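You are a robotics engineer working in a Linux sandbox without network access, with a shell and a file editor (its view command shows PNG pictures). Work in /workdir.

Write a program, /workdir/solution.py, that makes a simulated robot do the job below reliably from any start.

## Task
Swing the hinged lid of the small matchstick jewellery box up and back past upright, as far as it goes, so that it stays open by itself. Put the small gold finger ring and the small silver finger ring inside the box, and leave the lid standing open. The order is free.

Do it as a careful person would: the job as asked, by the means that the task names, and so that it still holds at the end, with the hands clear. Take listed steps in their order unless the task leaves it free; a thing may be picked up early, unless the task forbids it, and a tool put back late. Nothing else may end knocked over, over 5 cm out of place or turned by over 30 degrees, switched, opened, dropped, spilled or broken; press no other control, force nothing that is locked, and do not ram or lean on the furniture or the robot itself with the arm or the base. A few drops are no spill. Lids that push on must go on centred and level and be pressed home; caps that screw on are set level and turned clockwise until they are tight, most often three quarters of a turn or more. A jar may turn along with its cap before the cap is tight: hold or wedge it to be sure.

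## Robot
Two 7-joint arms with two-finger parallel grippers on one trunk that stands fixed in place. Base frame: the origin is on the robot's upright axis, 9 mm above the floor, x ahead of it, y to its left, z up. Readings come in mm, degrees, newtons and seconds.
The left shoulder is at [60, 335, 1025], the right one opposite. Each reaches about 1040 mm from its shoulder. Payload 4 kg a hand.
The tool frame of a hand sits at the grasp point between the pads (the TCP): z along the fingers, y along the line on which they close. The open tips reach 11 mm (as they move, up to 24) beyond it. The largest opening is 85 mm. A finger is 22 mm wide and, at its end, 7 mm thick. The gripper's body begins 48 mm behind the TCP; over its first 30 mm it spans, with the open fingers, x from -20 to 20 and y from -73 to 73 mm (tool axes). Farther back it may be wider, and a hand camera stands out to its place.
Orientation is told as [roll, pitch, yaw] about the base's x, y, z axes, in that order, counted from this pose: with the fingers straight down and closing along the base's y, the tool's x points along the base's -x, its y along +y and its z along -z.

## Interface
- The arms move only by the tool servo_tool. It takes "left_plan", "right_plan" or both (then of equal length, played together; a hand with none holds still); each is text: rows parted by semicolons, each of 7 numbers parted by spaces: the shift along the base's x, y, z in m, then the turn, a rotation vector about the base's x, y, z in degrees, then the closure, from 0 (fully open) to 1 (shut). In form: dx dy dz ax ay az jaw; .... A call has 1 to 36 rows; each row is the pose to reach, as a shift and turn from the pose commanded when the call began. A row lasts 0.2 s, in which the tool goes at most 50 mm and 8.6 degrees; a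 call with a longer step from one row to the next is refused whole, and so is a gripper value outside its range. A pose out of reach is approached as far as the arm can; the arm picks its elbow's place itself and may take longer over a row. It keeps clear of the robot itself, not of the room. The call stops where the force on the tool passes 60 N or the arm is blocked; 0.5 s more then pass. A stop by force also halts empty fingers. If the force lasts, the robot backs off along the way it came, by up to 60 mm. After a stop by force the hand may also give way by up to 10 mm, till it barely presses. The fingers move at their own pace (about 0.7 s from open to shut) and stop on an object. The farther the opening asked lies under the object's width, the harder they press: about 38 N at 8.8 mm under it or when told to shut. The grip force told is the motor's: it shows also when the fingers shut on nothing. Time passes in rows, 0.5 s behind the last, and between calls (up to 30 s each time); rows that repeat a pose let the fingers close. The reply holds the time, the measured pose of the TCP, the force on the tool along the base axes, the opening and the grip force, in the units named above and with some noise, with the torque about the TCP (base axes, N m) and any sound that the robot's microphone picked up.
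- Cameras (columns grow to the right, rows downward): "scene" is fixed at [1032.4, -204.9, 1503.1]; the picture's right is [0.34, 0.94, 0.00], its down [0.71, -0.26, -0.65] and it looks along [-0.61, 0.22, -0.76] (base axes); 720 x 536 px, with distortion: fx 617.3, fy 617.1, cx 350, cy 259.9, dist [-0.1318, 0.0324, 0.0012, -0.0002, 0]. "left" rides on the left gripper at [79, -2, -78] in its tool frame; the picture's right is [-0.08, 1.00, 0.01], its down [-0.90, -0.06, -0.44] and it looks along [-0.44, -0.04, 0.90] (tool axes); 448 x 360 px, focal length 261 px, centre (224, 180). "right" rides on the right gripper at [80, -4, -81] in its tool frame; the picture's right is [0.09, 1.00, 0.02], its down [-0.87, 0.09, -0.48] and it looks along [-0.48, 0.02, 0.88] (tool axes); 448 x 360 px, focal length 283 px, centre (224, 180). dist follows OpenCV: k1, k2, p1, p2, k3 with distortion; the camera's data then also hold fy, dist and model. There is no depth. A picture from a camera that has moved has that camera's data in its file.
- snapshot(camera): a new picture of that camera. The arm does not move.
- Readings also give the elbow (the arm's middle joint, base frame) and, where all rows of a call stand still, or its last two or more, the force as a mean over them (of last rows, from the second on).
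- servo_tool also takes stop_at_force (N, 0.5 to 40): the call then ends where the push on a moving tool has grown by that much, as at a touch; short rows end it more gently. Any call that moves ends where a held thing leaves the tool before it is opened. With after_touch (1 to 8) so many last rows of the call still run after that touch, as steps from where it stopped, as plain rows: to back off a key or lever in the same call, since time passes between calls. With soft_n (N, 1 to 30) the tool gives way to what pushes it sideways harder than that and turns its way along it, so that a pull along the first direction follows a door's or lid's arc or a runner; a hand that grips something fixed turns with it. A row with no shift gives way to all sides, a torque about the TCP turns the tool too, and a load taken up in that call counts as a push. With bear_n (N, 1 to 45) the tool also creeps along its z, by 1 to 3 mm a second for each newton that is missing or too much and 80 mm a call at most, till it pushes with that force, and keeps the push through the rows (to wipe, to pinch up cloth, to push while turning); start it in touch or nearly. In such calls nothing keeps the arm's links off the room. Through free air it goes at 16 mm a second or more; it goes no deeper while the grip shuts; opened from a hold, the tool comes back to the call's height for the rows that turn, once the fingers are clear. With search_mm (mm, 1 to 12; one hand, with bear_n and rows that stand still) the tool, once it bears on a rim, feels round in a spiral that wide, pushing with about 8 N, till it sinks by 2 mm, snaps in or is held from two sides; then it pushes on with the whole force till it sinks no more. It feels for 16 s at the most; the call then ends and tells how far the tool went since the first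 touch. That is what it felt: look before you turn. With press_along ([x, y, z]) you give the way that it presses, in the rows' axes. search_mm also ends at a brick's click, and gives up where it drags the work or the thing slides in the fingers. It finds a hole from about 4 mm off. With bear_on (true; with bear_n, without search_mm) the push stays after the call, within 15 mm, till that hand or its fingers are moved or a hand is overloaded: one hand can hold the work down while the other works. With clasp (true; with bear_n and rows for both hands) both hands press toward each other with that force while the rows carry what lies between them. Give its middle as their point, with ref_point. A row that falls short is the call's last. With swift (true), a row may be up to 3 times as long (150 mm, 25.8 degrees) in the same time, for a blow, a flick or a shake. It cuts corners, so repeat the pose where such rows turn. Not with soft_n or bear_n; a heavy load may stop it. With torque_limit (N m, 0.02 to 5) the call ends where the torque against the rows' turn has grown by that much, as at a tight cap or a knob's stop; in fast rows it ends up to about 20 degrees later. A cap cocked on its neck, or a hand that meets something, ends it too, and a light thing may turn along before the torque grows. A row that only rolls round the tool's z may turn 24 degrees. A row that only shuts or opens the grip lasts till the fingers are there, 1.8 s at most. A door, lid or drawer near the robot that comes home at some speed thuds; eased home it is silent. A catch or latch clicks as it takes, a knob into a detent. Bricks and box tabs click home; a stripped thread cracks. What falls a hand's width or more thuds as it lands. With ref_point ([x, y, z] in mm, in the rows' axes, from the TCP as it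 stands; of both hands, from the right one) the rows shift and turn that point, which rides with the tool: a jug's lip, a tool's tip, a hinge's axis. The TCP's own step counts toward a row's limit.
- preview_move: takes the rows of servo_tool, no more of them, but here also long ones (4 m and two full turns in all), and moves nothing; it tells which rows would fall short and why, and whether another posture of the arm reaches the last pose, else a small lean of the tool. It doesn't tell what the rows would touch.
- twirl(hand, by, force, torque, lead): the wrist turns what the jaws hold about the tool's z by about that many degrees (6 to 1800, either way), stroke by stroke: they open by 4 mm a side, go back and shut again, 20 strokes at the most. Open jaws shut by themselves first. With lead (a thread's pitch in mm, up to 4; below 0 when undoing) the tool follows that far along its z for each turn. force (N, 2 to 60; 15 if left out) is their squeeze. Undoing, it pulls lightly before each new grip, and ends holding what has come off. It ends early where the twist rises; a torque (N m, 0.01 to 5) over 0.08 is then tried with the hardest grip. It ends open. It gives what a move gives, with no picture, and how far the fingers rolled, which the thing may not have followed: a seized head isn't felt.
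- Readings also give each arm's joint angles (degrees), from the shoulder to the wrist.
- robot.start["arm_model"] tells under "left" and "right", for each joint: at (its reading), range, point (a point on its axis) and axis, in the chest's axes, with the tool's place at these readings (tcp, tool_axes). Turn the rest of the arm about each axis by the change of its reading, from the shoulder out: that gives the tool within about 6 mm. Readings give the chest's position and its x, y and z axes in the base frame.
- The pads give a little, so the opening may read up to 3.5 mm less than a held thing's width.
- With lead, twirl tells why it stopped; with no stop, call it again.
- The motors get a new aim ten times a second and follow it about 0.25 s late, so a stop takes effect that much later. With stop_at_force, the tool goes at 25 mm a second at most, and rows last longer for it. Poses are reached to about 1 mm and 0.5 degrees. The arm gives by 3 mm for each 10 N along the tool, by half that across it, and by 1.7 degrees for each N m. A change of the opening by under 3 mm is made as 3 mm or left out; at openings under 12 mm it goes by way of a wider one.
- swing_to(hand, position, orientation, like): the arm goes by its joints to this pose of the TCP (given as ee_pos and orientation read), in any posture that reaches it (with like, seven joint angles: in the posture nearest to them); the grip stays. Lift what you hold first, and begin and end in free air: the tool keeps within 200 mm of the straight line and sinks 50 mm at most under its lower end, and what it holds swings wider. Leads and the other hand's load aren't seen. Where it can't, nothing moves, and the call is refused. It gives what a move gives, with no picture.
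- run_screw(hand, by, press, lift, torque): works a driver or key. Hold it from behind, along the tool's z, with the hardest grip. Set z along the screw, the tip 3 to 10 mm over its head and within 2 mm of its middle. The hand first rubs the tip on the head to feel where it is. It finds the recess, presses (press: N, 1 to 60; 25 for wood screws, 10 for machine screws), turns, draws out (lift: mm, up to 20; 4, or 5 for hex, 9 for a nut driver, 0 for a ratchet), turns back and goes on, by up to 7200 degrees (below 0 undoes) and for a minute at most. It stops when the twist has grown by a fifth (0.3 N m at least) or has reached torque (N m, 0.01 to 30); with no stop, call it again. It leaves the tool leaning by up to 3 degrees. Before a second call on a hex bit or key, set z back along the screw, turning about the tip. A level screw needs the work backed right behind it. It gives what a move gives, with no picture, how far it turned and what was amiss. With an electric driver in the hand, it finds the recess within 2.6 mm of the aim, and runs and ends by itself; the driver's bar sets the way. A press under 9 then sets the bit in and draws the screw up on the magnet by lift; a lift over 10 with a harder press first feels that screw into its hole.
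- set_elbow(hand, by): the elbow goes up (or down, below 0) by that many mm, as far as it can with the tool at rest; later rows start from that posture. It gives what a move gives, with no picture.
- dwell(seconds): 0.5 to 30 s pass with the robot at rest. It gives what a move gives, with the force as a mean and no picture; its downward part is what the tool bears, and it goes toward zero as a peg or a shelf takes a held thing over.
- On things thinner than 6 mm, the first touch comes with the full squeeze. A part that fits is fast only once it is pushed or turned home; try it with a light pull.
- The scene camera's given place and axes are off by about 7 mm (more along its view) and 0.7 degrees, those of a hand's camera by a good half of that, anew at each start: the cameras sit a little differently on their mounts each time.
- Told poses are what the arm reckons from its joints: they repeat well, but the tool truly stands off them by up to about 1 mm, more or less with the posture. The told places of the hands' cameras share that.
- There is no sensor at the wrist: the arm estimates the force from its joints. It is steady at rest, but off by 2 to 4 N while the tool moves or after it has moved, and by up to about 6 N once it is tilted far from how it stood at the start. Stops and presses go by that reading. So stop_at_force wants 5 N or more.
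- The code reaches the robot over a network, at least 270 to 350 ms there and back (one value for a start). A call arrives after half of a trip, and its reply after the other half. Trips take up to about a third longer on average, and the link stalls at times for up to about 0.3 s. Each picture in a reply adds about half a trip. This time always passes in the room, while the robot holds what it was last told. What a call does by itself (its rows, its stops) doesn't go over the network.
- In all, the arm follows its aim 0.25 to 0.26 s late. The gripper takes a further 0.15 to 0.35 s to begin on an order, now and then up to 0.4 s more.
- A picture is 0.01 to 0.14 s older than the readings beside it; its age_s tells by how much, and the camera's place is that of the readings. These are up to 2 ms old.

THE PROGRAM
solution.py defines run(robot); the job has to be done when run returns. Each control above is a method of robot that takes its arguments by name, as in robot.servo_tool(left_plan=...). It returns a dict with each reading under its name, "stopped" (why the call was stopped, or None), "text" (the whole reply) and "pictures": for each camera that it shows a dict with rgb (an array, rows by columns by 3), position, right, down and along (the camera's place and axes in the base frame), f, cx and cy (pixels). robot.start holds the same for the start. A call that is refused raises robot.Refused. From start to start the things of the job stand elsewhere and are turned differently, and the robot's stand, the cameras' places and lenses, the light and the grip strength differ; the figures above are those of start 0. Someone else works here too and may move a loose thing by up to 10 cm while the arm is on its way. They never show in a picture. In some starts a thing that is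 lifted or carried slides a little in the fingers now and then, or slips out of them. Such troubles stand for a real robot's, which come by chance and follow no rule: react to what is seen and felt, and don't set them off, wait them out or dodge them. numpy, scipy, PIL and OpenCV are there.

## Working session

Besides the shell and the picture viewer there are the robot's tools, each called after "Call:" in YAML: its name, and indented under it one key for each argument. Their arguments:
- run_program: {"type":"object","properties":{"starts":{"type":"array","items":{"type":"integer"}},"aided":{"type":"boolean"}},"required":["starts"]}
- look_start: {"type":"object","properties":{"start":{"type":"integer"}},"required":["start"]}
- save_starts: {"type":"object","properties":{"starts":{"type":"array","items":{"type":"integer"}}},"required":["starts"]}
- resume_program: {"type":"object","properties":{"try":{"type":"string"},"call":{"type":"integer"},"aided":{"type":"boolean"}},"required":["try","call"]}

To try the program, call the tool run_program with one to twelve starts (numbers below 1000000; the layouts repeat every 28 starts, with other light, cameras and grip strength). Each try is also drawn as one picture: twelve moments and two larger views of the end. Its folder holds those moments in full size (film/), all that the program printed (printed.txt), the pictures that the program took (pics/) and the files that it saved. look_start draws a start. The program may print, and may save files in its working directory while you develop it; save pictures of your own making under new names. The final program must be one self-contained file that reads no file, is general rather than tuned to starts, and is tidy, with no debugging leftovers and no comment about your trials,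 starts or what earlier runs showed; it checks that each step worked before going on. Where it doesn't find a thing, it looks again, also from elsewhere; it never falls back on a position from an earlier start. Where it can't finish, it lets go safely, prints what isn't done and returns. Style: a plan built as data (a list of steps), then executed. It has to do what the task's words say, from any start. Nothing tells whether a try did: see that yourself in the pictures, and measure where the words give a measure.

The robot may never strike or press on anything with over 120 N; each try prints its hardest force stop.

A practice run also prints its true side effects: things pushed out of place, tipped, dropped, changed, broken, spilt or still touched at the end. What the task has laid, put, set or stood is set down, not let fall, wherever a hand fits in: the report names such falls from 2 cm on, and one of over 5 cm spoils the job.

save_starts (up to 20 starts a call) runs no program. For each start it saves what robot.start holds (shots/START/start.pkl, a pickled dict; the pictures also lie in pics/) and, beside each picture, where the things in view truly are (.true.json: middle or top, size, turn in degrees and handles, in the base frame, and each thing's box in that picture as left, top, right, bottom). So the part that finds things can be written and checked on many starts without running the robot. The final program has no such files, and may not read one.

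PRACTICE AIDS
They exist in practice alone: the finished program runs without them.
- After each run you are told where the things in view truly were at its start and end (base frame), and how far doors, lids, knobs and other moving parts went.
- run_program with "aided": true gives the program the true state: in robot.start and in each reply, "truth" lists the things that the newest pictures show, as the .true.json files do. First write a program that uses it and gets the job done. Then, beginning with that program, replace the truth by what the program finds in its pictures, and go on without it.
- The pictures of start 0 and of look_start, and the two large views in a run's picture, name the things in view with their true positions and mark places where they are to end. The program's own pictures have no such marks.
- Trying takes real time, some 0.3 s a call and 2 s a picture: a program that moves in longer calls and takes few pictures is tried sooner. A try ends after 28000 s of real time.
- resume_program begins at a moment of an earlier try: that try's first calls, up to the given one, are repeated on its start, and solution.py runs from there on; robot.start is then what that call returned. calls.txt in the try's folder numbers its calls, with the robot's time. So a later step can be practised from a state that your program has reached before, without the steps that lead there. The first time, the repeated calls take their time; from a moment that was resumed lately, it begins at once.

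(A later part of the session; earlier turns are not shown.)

View /workdir/dev/m0.png

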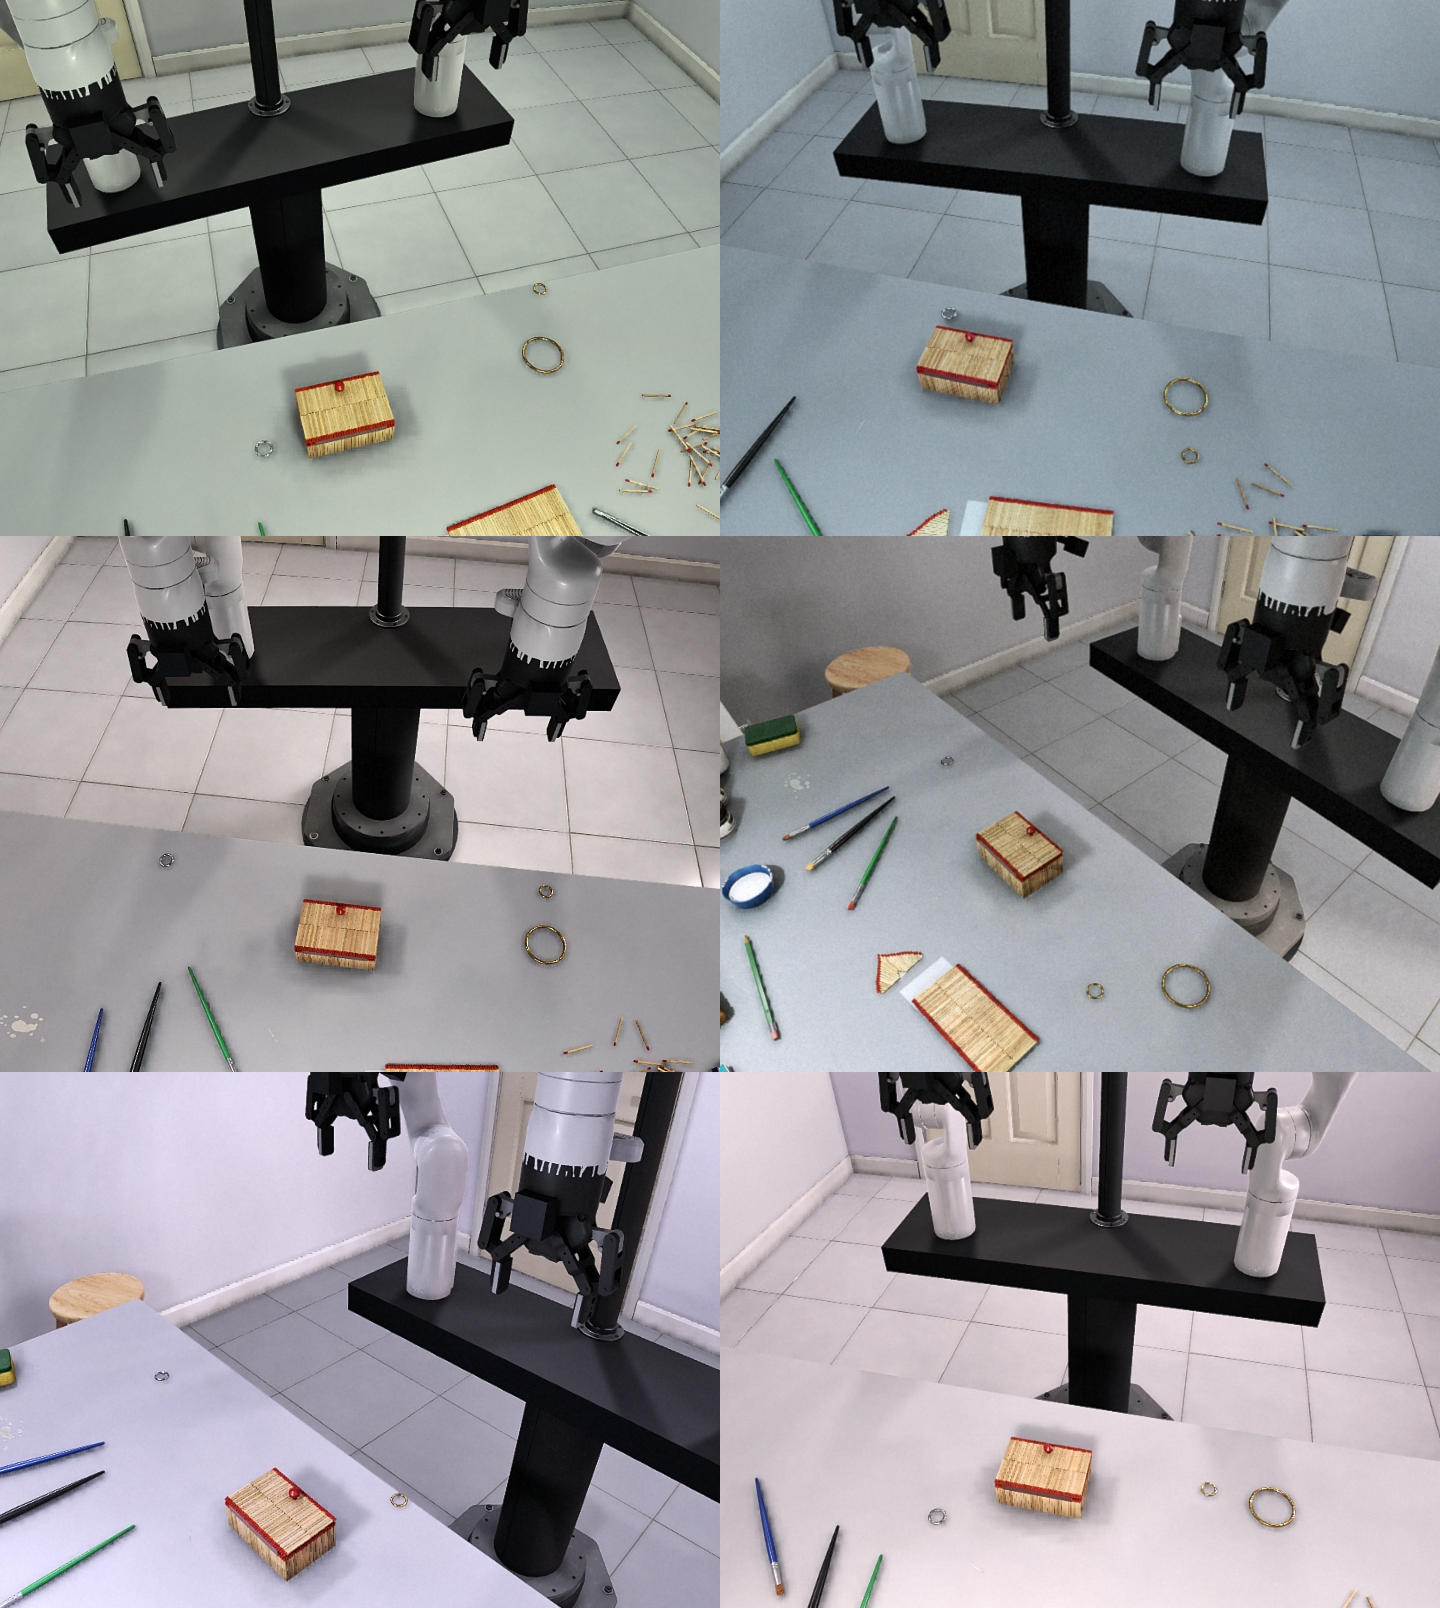

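View /workdir/dev/m1.png

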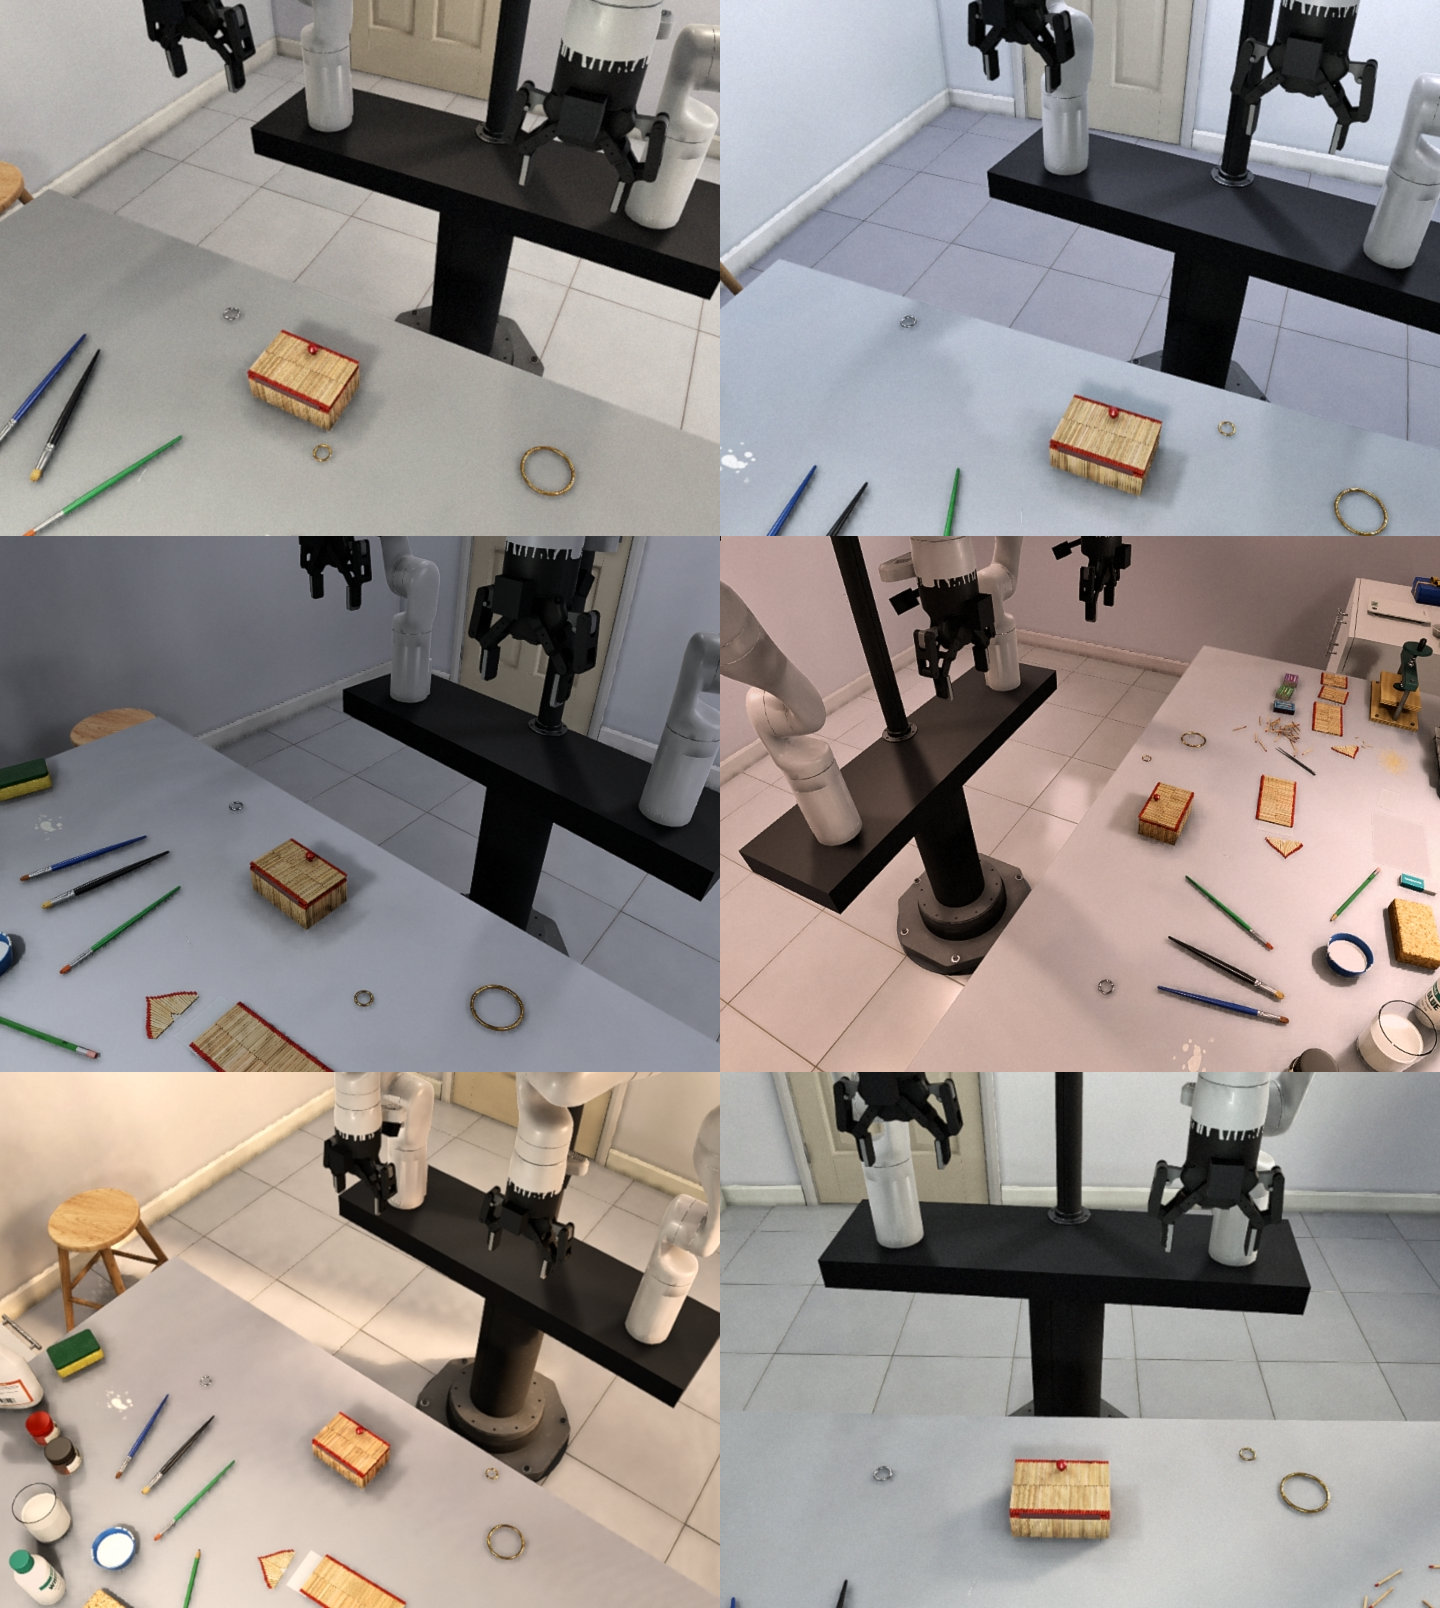

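```bash
cd /workdir && python3 -c "
import cv2,numpy as np,json
t=[]
for s in (4,6,7):
    im=cv2.imread(f'shots/{s}/pics/000_scene.png')
    b=[x for x in json.load(open(f'shots/{s}/pics/000_scene.true.json'))['things'] if x['name']=='jewellery box lid'][0]['box']
    cx,cy=(b[0]+b[2])//2,(b[1]+b[3])//2+10
    t.append(cv2.resize(cv2.getRectSubPix(im,(140,120),(cx,cy)),(448,384),interpolation=cv2.INTER_CUBIC))
r=[np.hstack(t)]
r.append(np.hstack([cv2.imread(f'shots/{s}/pics/000_left.png') for s in (2,3,8)]))
r.append(np.hstack([cv2.imread(f'shots/{s}/pics/000_right.png') for s in (2,3,8)]))
cv2.imwrite('dev/m0.png',np.vstack(r))
"
```

```text
(no output)
```

View /workdir/dev/m0.png

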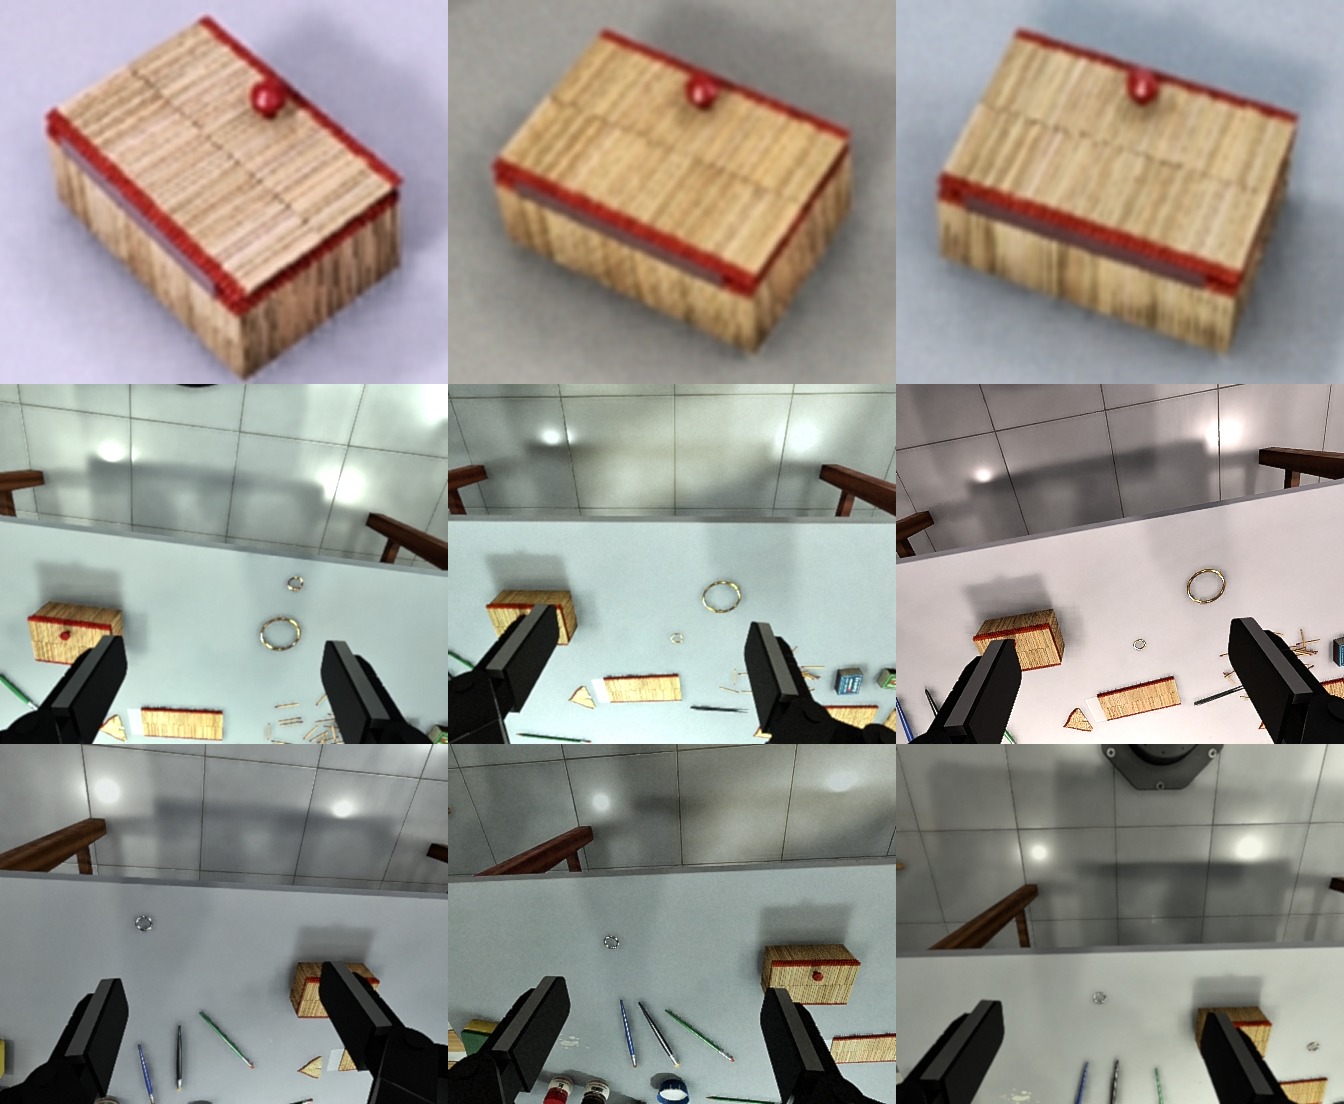

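```bash
cd /workdir && cat > dev/lib0.py <<'E'
import numpy as np, cv2, pickle
from scipy.spatial.transform import Rotation as Rot
DOWN = np.diag([-1.0, 1.0, -1.0])
def rot(axis, deg):
    axis = np.asarray(axis, float)
    return Rot.from_rotvec(axis / np.linalg.norm(axis) * np.radians(deg)).as_matrix()
X, Y, Z = np.eye(3)
def tool(yaw=0, lean=0, roll=0):
    return rot(Z, yaw) @ rot(Y, -lean) @ rot(Z, roll) @ DOWN
class Arm:
    def __init__(s, robot, side):
        s.robot, s.side, s.jaw = robot, side, 0.0
        s.take(robot.start)
        s.cp, s.cR = s.p.copy(), s.R.copy()
        s.jaw = max(0,min(1,1 - s.opening / 85))
    def take(s, r):
        s.r = r
        s.p = np.array(r[s.side + '_ee_pos'], float)
        s.R = Rot.from_euler('xyz', r[s.side + '_orientation'], degrees=True).as_matrix() @ DOWN
        s.opening = r[s.side + '_opening']; s.force = np.array(r[s.side + '_force'])
    def rows(s, poses, step=45, turn=8):
        out = []; p0, R0 = s.cp, s.cR
        for p, R in poses:
            p = np.asarray(p, float)
            rv = Rot.from_matrix(R @ R0.T).as_rotvec()
            n = max(1, int(np.ceil(max(np.linalg.norm(p - p0) / step, np.degrees(np.linalg.norm(rv)) / turn))))
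            for k in range(1, n + 1):
                out.append((p0 + (p - p0) * k / n, Rot.from_rotvec(rv * k / n).as_matrix() @ R0))
            p0, R0 = p, R
        return out
    def text(s, rows):
        return '; '.join(' '.join('%.5f' % v for v in [*((p - s.cp) / 1000), *Rot.from_matrix(R @ s.cR.T).as_rotvec(degrees=True), s.jaw]) for p, R in rows)
    def preview(s, poses):
        return s.robot.preview_move(**{s.side + '_plan': s.text(s.rows(poses,200,40))})
    def go(s, poses, step=45, turn=8, opening=None, tag='', **kw):
        if opening is not None: s.jaw = float(np.clip(1 - opening / 85, 0, 1))
        rows = s.rows(poses, step, turn)
        while rows:
            part, rows = rows[:20], rows[20:]
            r = s.robot.servo_tool(**{s.side + '_plan': s.text(part)}, **kw)
            s.take(r)
            if r['stopped'] or 'soft_n' in kw or 'bear_n' in kw:
                s.cp, s.cR = s.p.copy(), s.R.copy()
                if r['stopped']: break
            else: s.cp, s.cR = part[-1]
        print(tag, s.side, 't', r['t'], 'p', s.p, 'err', (s.p - part[-1][0]).round(1), Rot.from_matrix(s.R @ part[-1][1].T).as_rotvec(degrees=True).round(1), 'F', s.force, 'T', r[s.side+'_torque'], 'open', s.opening, r[s.side+'_gripper_force'], 'J', r[s.side+'_joint angles'], r['stopped'], r.get('sound',''))
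        return r
    def grip(s, opening, tag='grip'):
        return s.go([(s.cp, s.cR)] * 2, opening=opening, tag=tag)
def thing(r, name):
    return next((t for t in (r['truth']['things'] if isinstance(r['truth'],dict) else r['truth']) if t['name'] == name), None)
E
cat dev/lib0.py > solution.py && cat >> solution.py <<'E'
def run(robot):
    print(robot.start['truth'])
    lid = thing(robot.start, 'jewellery box lid'); box = thing(robot.start, 'matchstick jewellery box')
    k = np.array(lid['handles'][0]); yaw = box['yaw'] + 90
    a = Arm(robot, 'right')
    r = a.go([(k + [-20, 0, 130], tool(yaw, 0))])
    print(r['text'], r.keys(), r['pictures'].keys())
    r = robot.snapshot(camera='right'); print(r['text'], r.keys())
    a.go([(k + [0, 0, 60], tool(yaw, 0))], opening=30); robot.snapshot(camera='right')
    print(a.preview([(k + [150, 0, 60], tool(yaw, 0))]))
    a.go([(k + [0, 0, 60], tool(yaw + 80, 0))], opening=0); robot.snapshot(camera='right')
    a.go([(k + [0, -50, 60], tool(yaw + 90, 35))], opening=85); robot.snapshot(camera='right');robot.snapshot(camera='scene')
    a.go([(k + [0, 0, 80], tool(yaw + 90, 0))])
    print(a.preview([(k + [0, 0, 80], tool(yaw+179, 0))])['text'])
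    a.go([(k + [0, 0, 80], tool(yaw + 179, 0))]); robot.snapshot(camera='right')
    a.go([(k + [-40, 0, 60], tool(yaw, 60, 180))]); robot.snapshot(camera='right');robot.snapshot(camera='scene')
E
```

```text
(no output)
```

Call:
run_program:
  starts: [0]
  aided: true

```text
start 0: the program ran to its end; ended at 19 s after 17 calls; force stops 0; side effects: none; picture: runs/002_start0/film.png
truly, at the start (base frame, mm): jewellery box lid middle [679.0, -89.0, 796.0], turned to -0.0 degrees (shut 0.0, open 110.0); gold ring middle [573.0, 271.0, 752.0], turned 57.0 degrees; jewellery box top [681.0, -89.0, 755.0], turned -96.0 degrees; silver ring middle [681.0, -198.0, 753.0], turned -70.0 degrees; matchstick jewellery box middle [681.0, -89.0, 772.0], turned -96.0 degrees; bangle middle [680.0, 213.0, 753.0], turned -96.0 degrees
truly, at the end (base frame, mm): jewellery box lid middle [679.0, -89.0, 796.0], turned to -0.0 degrees (shut 0.0, open 110.0); gold ring middle [573.0, 271.0, 752.0], turned 57.0 degrees; jewellery box top [681.0, -89.0, 755.0], turned -96.0 degrees; silver ring middle [681.0, -198.0, 753.0], turned -70.0 degrees; matchstick jewellery box middle [681.0, -89.0, 772.0], turned -96.0 degrees; card strip middle [894.0, -27.0, 751.0], its own corners [[859.0, -9.0, 751.0], [860.0, -46.0, 751.0], [928.0, -45.0, 751.0], [927.0, -8.0, 751.0]], 100% lying open; glue brush middle [868.0, -227.0, 755.0], turned 0.0 degrees; matchstick gable middle [911.0, -82.0, 753.0], turned -96.0 degrees; long matchstick panel middle [888.0, 54.0, 754.0], turned -96.0 degrees; bangle middle [680.0, 213.0, 753.0], turned -96.0 degrees; varnish brush middle [813.0, -382.0, 757.0], turned 0.0 degrees; tweezers middle [944.0, 195.0, 755.0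], turned 40.0 degrees; match middle [850.0, 236.0, 752.0], turned -62.0 degrees; match middle [828.0, 255.0, 752.0], turned -73.0 degrees; pencil middle [1040.0, -149.0, 755.0], turned -76.0 degrees; match middle [898.0, 222.0, 752.0], turned 65.0 degrees
truly, parts that move: jewellery box lid turns from 0 (shut) to 110 (open) degrees: -0 at the start, -0 to -0 on the way, -0 at the end; tweezer leg turns from 0 (shut) to 4 (open) degrees: -0 at the start, -0 to -0 on the way, -0 at the end
size': [56.0, 72.0, 3.0], 'yaw': -96.0, 'tilt': 0, 'foot_top_z': [751.0, 754.0]}, {'name': 'glue brush', 'centre': [868.0, -227.0, 755.0], 'size': [190.0, 8.0, 8.0], 'yaw': 0.0, 'tilt': 0, 'foot_top_z': [751.0, 759.0]}, {'name': 'long matchstick panel', 'centre': [888.0, 54.0, 754.0], 'size': [155.0, 90.0, 5.0], 'yaw': -96.0, 'tilt': 0, 'foot_top_z': [751.0, 757.0]}, {'name': 'bangle', 'centre': [680.0, 213.0, 753.0], 'size': [61.0, 58.0, 4.0], 'yaw': -96.0, 'tilt': 0, 'foot_top_z': [751.0, 755.0]}, {'name': 'varnish brush', 'centre': [813.0, -382.0, 757.0], 'size': [190.0, 12.0, 12.0], 'yaw': 0.0, 'tilt': 0, 'foot_top_z': [751.0, 763.0]}, {'name': 'tweezers', 'centre': [944.0, 195.0, 755.0], 'size': [121.0, 8.0, 8.0], 'yaw': 40.0, 'tilt': 0, 'foot_top_z': [751.0, 759.0]}, {'name': 'match', 'centre': [850.0, 236.0, 752.0], 'size': [42.0, 3.0, 3.0], 'yaw': -62.0, 'tilt': 0, 'foot_top_z': [751.0, 754.0]}, {'name': 'match', 'centre': [828.0, 255.0, 752.0], 'size': [42.0, 3.0, 3.0], 'yaw': -73.0, 'tilt': 0, 'foot_top_z': [751.0, 754.0]}, {'name': 'pencil', 'centre': [1040.0, -149.0, 755.0], 'size': [172.0, 8.0, 8.0], 'yaw': -76.0, 'tilt': 0, 'foot_top_z': [751.0, 759.0]}, {'name': 'tweezer leg', 'centre': [937.0, 185.0, 754.0], 'moves': 'turns', 'axis': [0.0, 0.0, 1.0], 'pivot': [905.0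, 161.0, 755.0], 'now': -0.0, 'shut_open': [0.0, 4.0]}], 'pictures': {}}
 right t 8.6 p [656.9 -85.9 866.8] err [-0.1  0.1 -0.2] [ -0.    0.1 -25.6] F [-0.2  1.1  2.2] T [-0.07, 0.14, 0.01] open 0.0 29.4 J [2.2, 82.2, -103.3, 50.2, 92.4, 105.3, 175.4] None 
 right t 10.8 p [ 655.5 -100.7  866.4] err [-1.5 35.3 -0.6] [-22.2  14.3 -30.9] F [-1.2 -0.3  1.6] T [0.01, -0.18, -0.01] open 85.3 0.1 J [-7.4, 85.6, -108.9, 62.2, 90.7, 99.1, 175.2] None 
 right t 13.0 p [655.  -96.  868.3] err [ -2.  -10.  -18.7] [  6.1   0.4 -33.1] F [-1.3 -0.6  1.6] T [0.08, -0.03, 0.03] open 85.3 0.0 J [-3.9, 83.7, -106.4, 58.2, 90.9, 101.7, 175.5] None 
right hand would fall short: row 1, 2, 3 (row 1: joint 7 at its end (1 is at the shoulder); short by 1.0 mm and 29.0 degrees; another posture of the arm reaches the last pose)
 right t 14.3 p [655.  -96.1 868.2] err [ -2.  -10.1 -18.8] [   4.8    5.6 -122. ] F [-1.1 -0.6  1.6] T [0.08, -0.01, 0.03] open 85.3 0.0 J [-3.9, 83.8, -106.4, 58.3, 90.9, 101.6, 175.5] None 
 right t 17.5 p [615.5 -95.4 849.2] err [ -1.5  -9.4 -17.8] [108.   -5.1 -57. ] F [-3.2 -1.1  2.3] T [0.32, -0.05, 0.13] open 85.3 0.0 J [-5.0, 83.8, -75.8, 120.9, 146.8, 102.5, 118.6] None
```

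```bash
cd /workdir && ls runs/002_start0 runs/002_start0/pics && cat runs/002_start0/calls.txt | cut -c1-200 && sed -n 2,60p runs/002_start0/printed.txt | cut -c1-330 | grep -v "^left\|^chest"; cat > dev/mos.py <<'E'
import sys,cv2,numpy as np,glob
def mosaic(ims,cols,w,out='dev/m0.png'):
    ims=[cv2.resize(i,(w,int(round(w*0.8))),interpolation=cv2.INTER_AREA if i.shape[1]>w else cv2.INTER_CUBIC) for i in ims]
    while len(ims)%cols: ims.append(np.zeros_like(ims[0]))
    cv2.imwrite(out,np.vstack([np.hstack(ims[i:i+cols]) for i in range(0,len(ims),cols)]))
if __name__=='__main__':
    ims=[]
    for f in sys.argv[3:]:
        i=cv2.imread(f); cv2.putText(i,f.split('/')[-1][:-4],(4,16),0,0.55,(255,0,255),2); ims.append(i)
    mosaic(ims,int(sys.argv[1]),int(sys.argv[2]))
E
python3 dev/mos.py 3 448 runs/002_start0/pics/*right.png
```

```text
runs/002_start0:
calls.txt
film
film.png
pics
printed.txt
solution.py

runs/002_start0/pics:
000_left.json
000_left.png
000_right.json
000_right.png
000_scene.json
000_scene.png
002_right.json
002_right.png
004_right.json
004_right.png
008_right.json
008_right.png
011_right.json
011_right.png
012_scene.json
012_scene.png
016_right.json
016_right.png
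019_right.json
019_right.png
020_scene.json
020_scene.png
1 2.1 s servo_tool
2 2.4 s snapshot
3 4.3 s servo_tool
4 4.7 s snapshot
5 5.1 s preview_move
6 8.6 s servo_tool
7 8.9 s snapshot
8 10.8 s servo_tool
9 11.2 s snapshot
10 11.6 s snapshot
11 13.0 s servo_tool
12 13.3 s preview_move
13 14.3 s servo_tool
14 14.7 s snapshot
15 17.5 s servo_tool
16 17.8 s snapshot
17 18.3 s snapshot
 right t 2.1 p [636.6 -85.8 936.7] err [-0.4  0.2 -0.3] [-0.2  0.2  0. ] F [-3.3  0.1  1.9] T [0.07, -0.2, -0.02] open 85.3 0.0 J [5.5, 58.0, -54.0, 49.4, 43.3, 88.4, 130.6] None 
t: 2.1
right_ee_pos: [636.6, -85.8, 936.7]
right_orientation: [-0.2, 0.2, -6.0]
right_force: [-3.3, 0.1, 1.9]
right_torque: [0.07, -0.2, -0.02]
right_opening: 85.3
right_gripper_force: 0.0
right_joint angles: [5.5, 58.0, -54.0, 49.4, 43.3, 88.4, 130.6]
right_elbow: [413.0, -304.1, 1252.1]
right joints allow a turn about the tool's z of: [330.0, -50.0]
taken dict_keys(['stopped', 'text', 'taken', 'truth', 'pictures'])
 right t 4.3 p [656.8 -86.1 866.8] err [-0.2 -0.1 -0.2] [0.3 0.2 0.1] F [-0.6  0.8  2.5] T [0.03, 0.21, -0.12] open 29.9 0.0 J [4.7, 64.0, -53.7, 50.8, 46.6, 82.1, 130.4] None 
{'stopped': None, 'text': 'right hand would fall short: row 1 (row 1: joint 4 at its end (1 is at the shoulder); short by 69.0 mm and 0.0 degrees; no clear posture reaches the last pose from here; it does with the tool turned by [19.0, -23.0, 0.0] degrees about the base axes)', 'right hand would fall short': 'row 1 (row 1: joint
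 right t 8.6 p [656.9 -85.9 866.8] err [-0.1  0.1 -0.2] [ -0.    0.1 -25.6] F [-0.2  1.1  2.2] T [-0.07, 0.14, 0.01] open 0.0 29.4 J [2.2, 82.2, -103.3, 50.2, 92.4, 105.3, 175.4] None 
 right t 10.8 p [ 655.5 -100.7  866.4] err [-1.5 35.3 -0.6] [-22.2  14.3 -30.9] F [-1.2 -0.3  1.6] T [0.01, -0.18, -0.01] open 85.3 0.1 J [-7.4, 85.6, -108.9, 62.2, 90.7, 99.1, 175.2] None 
 right t 13.0 p [655.  -96.  868.3] err [ -2.  -10.  -18.7] [  6.1   0.4 -33.1] F [-1.3 -0.6  1.6] T [0.08, -0.03, 0.03] open 85.3 0.0 J [-3.9, 83.7, -106.4, 58.2, 90.9, 101.7, 175.5] None 
right hand would fall short: row 1, 2, 3 (row 1: joint 7 at its end (1 is at the shoulder); short by 1.0 mm and 29.0 degrees; another posture of the arm reaches the last pose)
 right t 14.3 p [655.  -96.1 868.2] err [ -2.  -10.1 -18.8] [   4.8    5.6 -122. ] F [-1.1 -0.6  1.6] T [0.08, -0.01, 0.03] open 85.3 0.0 J [-3.9, 83.8, -106.4, 58.3, 90.9, 101.6, 175.5] None 
 right t 17.5 p [615.5 -95.4 849.2] err [ -1.5  -9.4 -17.8] [108.   -5.1 -57. ] F [-3.2 -1.1  2.3] T [0.32, -0.05, 0.13] open 85.3 0.0 J [-5.0, 83.8, -75.8, 120.9, 146.8, 102.5, 118.6] None 
```

View /workdir/dev/m0.png

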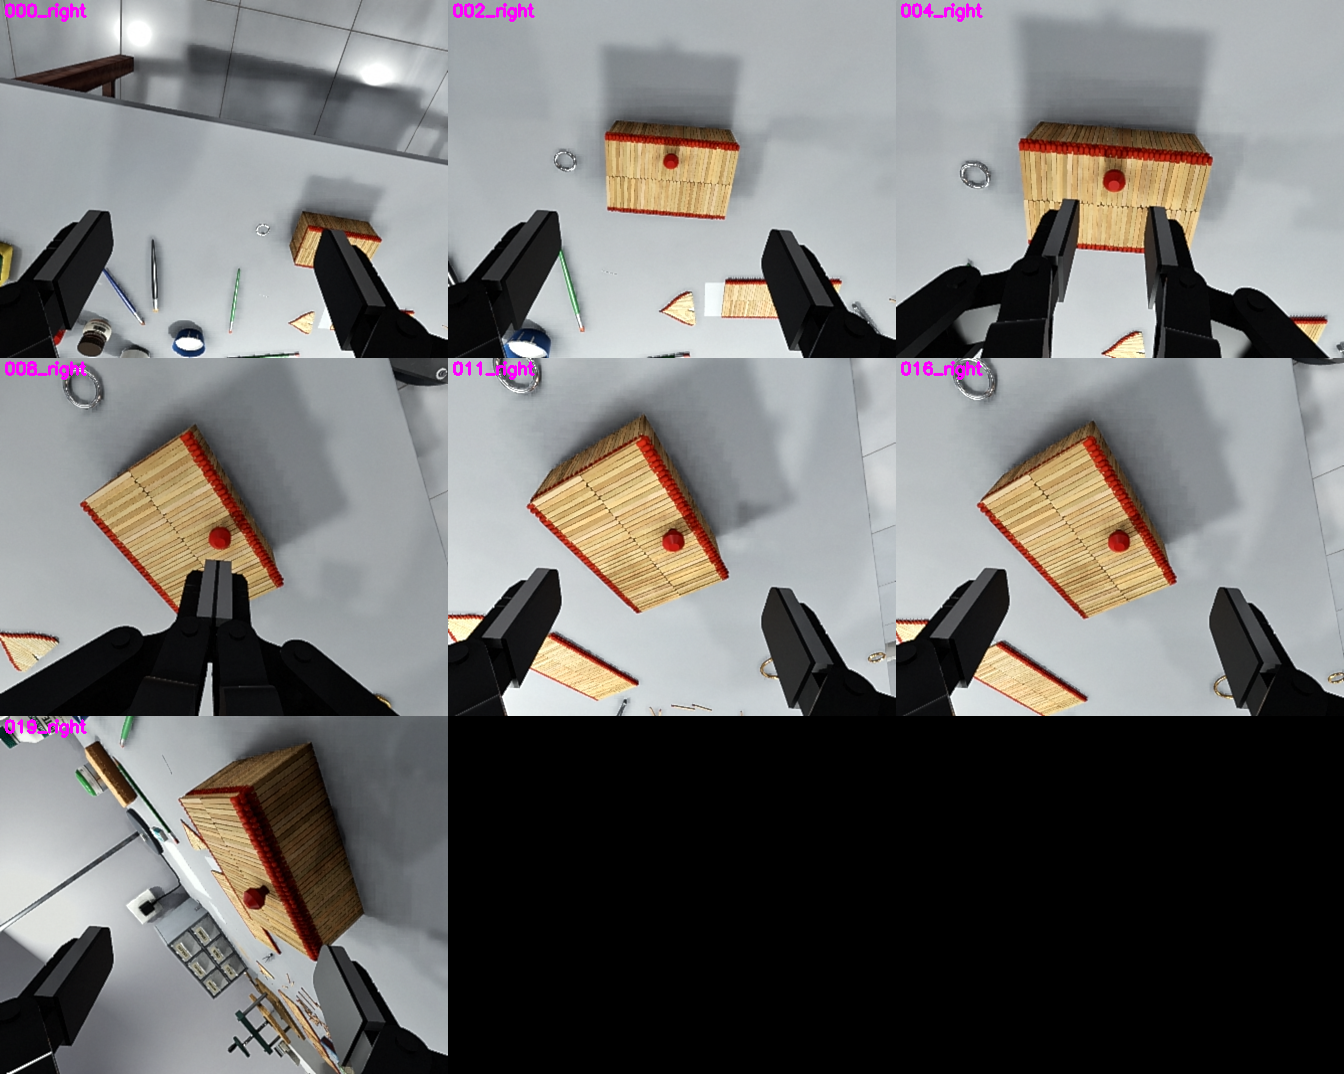

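```bash
cd /workdir && cat > dev/util.py <<'E'
import cv2,json,numpy as np
def load(f):
    d=json.load(open(f[:-4]+'.json'))
    for k in ('position','right','down','along','dist'):
        if k in d: d[k]=np.array(d[k],float)
    d['rgb']=cv2.imread(f)[:,:,::-1].copy()
    return d
def proj(d,P):
    q=(np.atleast_2d(P)-d['position'])@np.array([d['right'],d['down'],d['along']]).T
    return q[:,:2]/q[:,2:]*d['f']+[d['cx'],d['cy']], q[:,2]
E
python3 -c "
import sys; sys.path.insert(0,'dev')
from util import *
t=[]
for n in ('019','004','008'):
    d=load(f'runs/002_start0/pics/{n}_right.png')
    u,z=proj(d,[657,-86,807.]); print(u,z,d['position'],z/d['f']/8,'mm/px')
    c=cv2.getRectSubPix(d['rgb'][:,:,::-1].copy(),(60,60),tuple(u[0]))
    t.append(cv2.resize(c,None,fx=8,fy=8,interpolation=cv2.INTER_CUBIC))
cv2.imwrite('dev/m0.png',np.hstack(t))
"
```

```text
[[260.04999919 186.37450691]] [158.92916] [ 525.4 -165.6  852. ] [0.07027289] mm/px
[[225.65905105 184.33614822]] [162.10361] [577.7 -84.1 948.4] [0.07167652] mm/px
[[226.01743478 184.02609371]] [162.35562] [ 608.6 -149.   948.6] [0.07178795] mm/px
```

View /workdir/dev/m0.png

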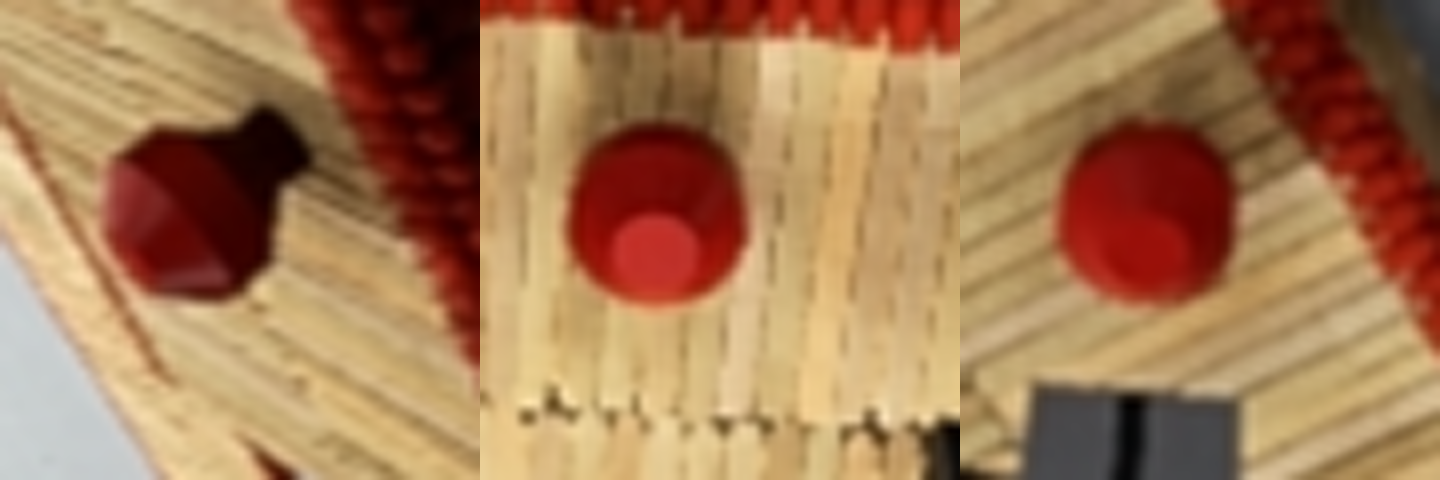

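```bash
cd /workdir && python3 - <<'E'
s=open('dev/lib0.py').read()
s=s.replace("if r['stopped'] or 'soft_n' in kw or 'bear_n' in kw:","short = np.linalg.norm(s.p-part[-1][0])>6 or Rot.from_matrix(s.R @ part[-1][1].T).magnitude()>0.06\n            if short: print('SHORT', r['text'][-300:])\n            if short or r['stopped'] or 'soft_n' in kw or 'bear_n' in kw:")
s=s.replace("if r['stopped']: break","if r['stopped'] or short: break")
s+='''
def state(robot, cam='scene'):
    r = robot.snapshot(camera=cam)
    l, b = thing(r, 'jewellery box lid'), thing(r, 'matchstick jewellery box')
    print('   lid', l and (l['now'], l['handles']), 'box', b and (b['centre'], b['yaw'], b['tilt']), [(t['name'][0], t['centre'], t['tilt']) for t in r['truth'] if t['name'].endswith(' ring')])
    return r
'''
open('dev/lib0.py','w').write(s)
E
cat dev/lib0.py > solution.py && cat >> solution.py <<'E'
def run(robot):
    lid = thing(robot.start, 'jewellery box lid'); box = thing(robot.start, 'matchstick jewellery box')
    k = np.array(lid['handles'][0]) + [0,0,2.5]; yaw = box['yaw'] + 90
    piv = np.array(lid['pivot']); ax = rot(Z, yaw) @ Y
    a = Arm(robot, 'right')
    def pose(th, lean, back=0):
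        R = tool(yaw, lean)
        kk = piv + rot(ax, th) @ (k - piv)
        return kk - R @ [5, 0, 18.5 + back], R
    a.go([pose(0, 45, 80)], opening=30); state(robot, 'right')
    a.go([pose(0, 45, 20)]); state(robot, 'right')
    a.go([pose(0, 45)], step=5, stop_at_force=8); state(robot, 'right')
    a.grip(11); state(robot, 'right')
    a.go([pose(t, 45 - t * 0.35) for t in range(3, 46, 3)]); state(robot, 'right'); state(robot)
    a.grip(30); state(robot)
    robot.dwell(seconds=2); state(robot)
    a.go([pose(45, 30, 60)])
    # push the box from the side
    c = np.array(box['centre'])
    R = tool(yaw, 10)
    a.go([(c + ax * 80 + [0,0,120], R), (c + ax * 80 + [0,0,20], R)], opening=0)
    a.go([(c + ax * 50 + [0,0,20], R)], step=3, stop_at_force=10); state(robot)
    a.go([(c + ax * 80 + [0,0,20], R), (c + ax * 80 + [0,0,120], R)])
E
```

```text
(no output)
```

Call:
run_program:
  starts: [0]
  aided: true

```text
start 0: the program ran to its end; ended at 29 s after 20 calls; force stops 0; side effects: none; picture: runs/003_start0/film.png
truly, at the start (base frame, mm): jewellery box lid middle [679.0, -89.0, 796.0], turned to -0.0 degrees (shut 0.0, open 110.0); gold ring middle [573.0, 271.0, 752.0], turned 57.0 degrees; jewellery box top [681.0, -89.0, 755.0], turned -96.0 degrees; silver ring middle [681.0, -198.0, 753.0], turned -70.0 degrees; matchstick jewellery box middle [681.0, -89.0, 772.0], turned -96.0 degrees; bangle middle [680.0, 213.0, 753.0], turned -96.0 degrees
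truly, at the end (base frame, mm): jewellery box lid middle [705.0, -109.0, 796.0], turned to -0.0 degrees (shut 0.0, open 110.0); gold ring middle [573.0, 271.0, 752.0], turned 57.0 degrees; jewellery box top [707.0, -109.0, 755.0], turned -91.0 degrees; silver ring middle [681.0, -198.0, 753.0], turned -70.0 degrees; matchstick jewellery box middle [707.0, -109.0, 772.0], turned -91.0 degrees; card strip middle [894.0, -27.0, 751.0], its own corners [[859.0, -9.0, 751.0], [860.0, -46.0, 751.0], [928.0, -45.0, 751.0], [927.0, -8.0, 751.0]], 100% lying open; long matchstick panel middle [888.0, 54.0, 754.0], turned -96.0 degrees; bangle middle [680.0, 213.0, 753.0], turned -96.0 degrees; matchstick gable middle [911.0, -82.0, 753.0], turned -96.0 degrees; glue brush middle [868.0, -227.0, 755.0], turned 0.0 degrees; tweezers middle [944.0, 195.0, 755.0], turned 40.0 degrees; match middle [850.0, 236.0, 752.0], turned -62.0 degrees; match middle [828.0, 255.0, 752.0], turned -73.0 degrees; match middle [898.0, 222.0, 752.0], turned 65.0 degrees; tweezer leg middle [937.0, 185.0, 754.0], turned to -0.0 degrees (shut 0.0, open 4.0); match middle [893.0, 234.0, 752.0], turned -129.0 degrees
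truly, parts that move: jewellery box lid turns from 0 (shut) to 110 (open) degrees: -0 at the start, -0 to 35.3 on the way, -0 at the end; tweezer leg turns from 0 (shut) to 4 (open) degrees: -0 at the start, -0 to -0 on the way, -0 at the end
2.0], 0), ('s', [681.0, -198.0, 753.0], 0)]
 right t 6.6 p [647.8 -85.3 826.3] err [ 0.3 -0.3  0.2] [-0.1  0.1 -0.1] F [-2.5  0.7  3.7] T [0.2, 0.11, -0.07] open 30.3 0.1 J [15.3, 51.2, -32.1, 103.6, 107.1, 49.9, 52.1] None 
   lid (-0.0, [[657.0, -86.0, 807.0]]) box ([681.0, -89.0, 772.0], -96.0, 0) [('g', [573.0, 271.0, 752.0], 0), ('s', [681.0, -198.0, 753.0], 0)]
grip right t 9.1 p [647.5 -85.1 826.3] err [-0.  -0.1  0.2] [-0.1  0.1 -0.1] F [-2.6  0.7  3.7] T [0.19, 0.1, -0.06] open 12.9 19.0 J [15.4, 51.2, -32.1, 103.6, 107.1, 50.0, 52.1] None 
   lid (-0.0, [[657.0, -86.0, 807.0]]) box ([681.0, -88.0, 772.0], -96.0, 0) [('g', [573.0, 271.0, 752.0], 0), ('s', [681.0, -198.0, 753.0], 0)]
 right t 13.5 p [681.1 -88.3 866. ] err [-0.7  0.3 -0.6] [ 0.1 -0.3  0.1] F [-3.1  0.1  1.7] T [0.08, -0.15, -0.17] open 12.9 19.6 J [5.8, 51.1, -42.1, 84.0, 71.8, 50.2, 97.1] None 
   lid (34.2, [[685.0, -88.0, 846.0]]) box ([712.0, -91.0, 783.0], -96.0, 19) [('g', [573.0, 271.0, 752.0], 0), ('s', [681.0, -198.0, 753.0], 0)]
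   lid (35.3, [[686.0, -89.0, 847.0]]) box ([714.0, -91.0, 784.0], -96.0, 20) [('g', [573.0, 271.0, 752.0], 0), ('s', [681.0, -198.0, 753.0], 0)]
grip right t 16.1 p [682.2 -88.9 867.1] err [ 0.4 -0.3  0.5] [0.3 0.2 0. ] F [-3.  -0.6  1.9] T [0.18, -0.17, -0.19] open 29.9 0.0 J [5.5, 51.3, -42.5, 83.4, 71.1, 50.5, 98.1] None 
   lid (-0.0, [[683.0, -87.0, 807.0]]) box ([707.0, -89.0, 772.0], -94.0, 0) [('g', [573.0, 271.0, 752.0], 0), ('s', [681.0, -198.0, 753.0], 0)]
   lid (-0.0, [[683.0, -87.0, 807.0]]) box ([707.0, -89.0, 772.0], -94.0, 0) [('g', [573.0, 271.0, 752.0], 0), ('s', [681.0, -198.0, 753.0], 0)]
 right t 21.3 p [652.  -85.3 918.2] err [ 0.3  0.1 -0.3] [0.  0.3 0. ] F [-0.6  0.3  0.8] T [0.2, 0.2, -0.29] open 29.9 0.0 J [5.3, 44.8, -44.8, 86.3, 67.2, 53.7, 98.7] None 
 right t 23.5 p [689.8  -9.3 792.9] err [0.4 0.1 0.9] [-0.1 -0.1  0.1] F [1.  0.9 3.7] T [0.08, 0.44, -0.2] open 0.0 30.3 J [14.4, 69.9, -47.6, 49.5, 54.8, 69.6, 121.5] None 
 right t 26.4 p [686.4 -39.5 792.5] err [ 0.2 -0.2  0.5] [0.  0.  0.1] F [-0.5 -0.9  1.7] T [0.14, 0.1, -0.05] open 0.0 30.5 J [10.4, 67.8, -47.5, 55.5, 54.8, 67.1, 121.0] None 
   lid (-0.0, [[683.0, -108.0, 807.0]]) box ([707.0, -109.0, 772.0], -91.0, 0) [('g', [573.0, 271.0, 752.0], 0), ('s', [681.0, -198.0, 753.0], 0)]
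 right t 28.4 p [689.   -9.2 892.2] err [-0.4  0.2  0.2] [0.  0.  0.1] F [-0.8 -0.8 -1.2] T [0.17, 0.13, 0.06] open 0.0 30.2 J [15.6, 64.1, -50.1, 42.3, 51.8, 80.3, 126.4] None
```

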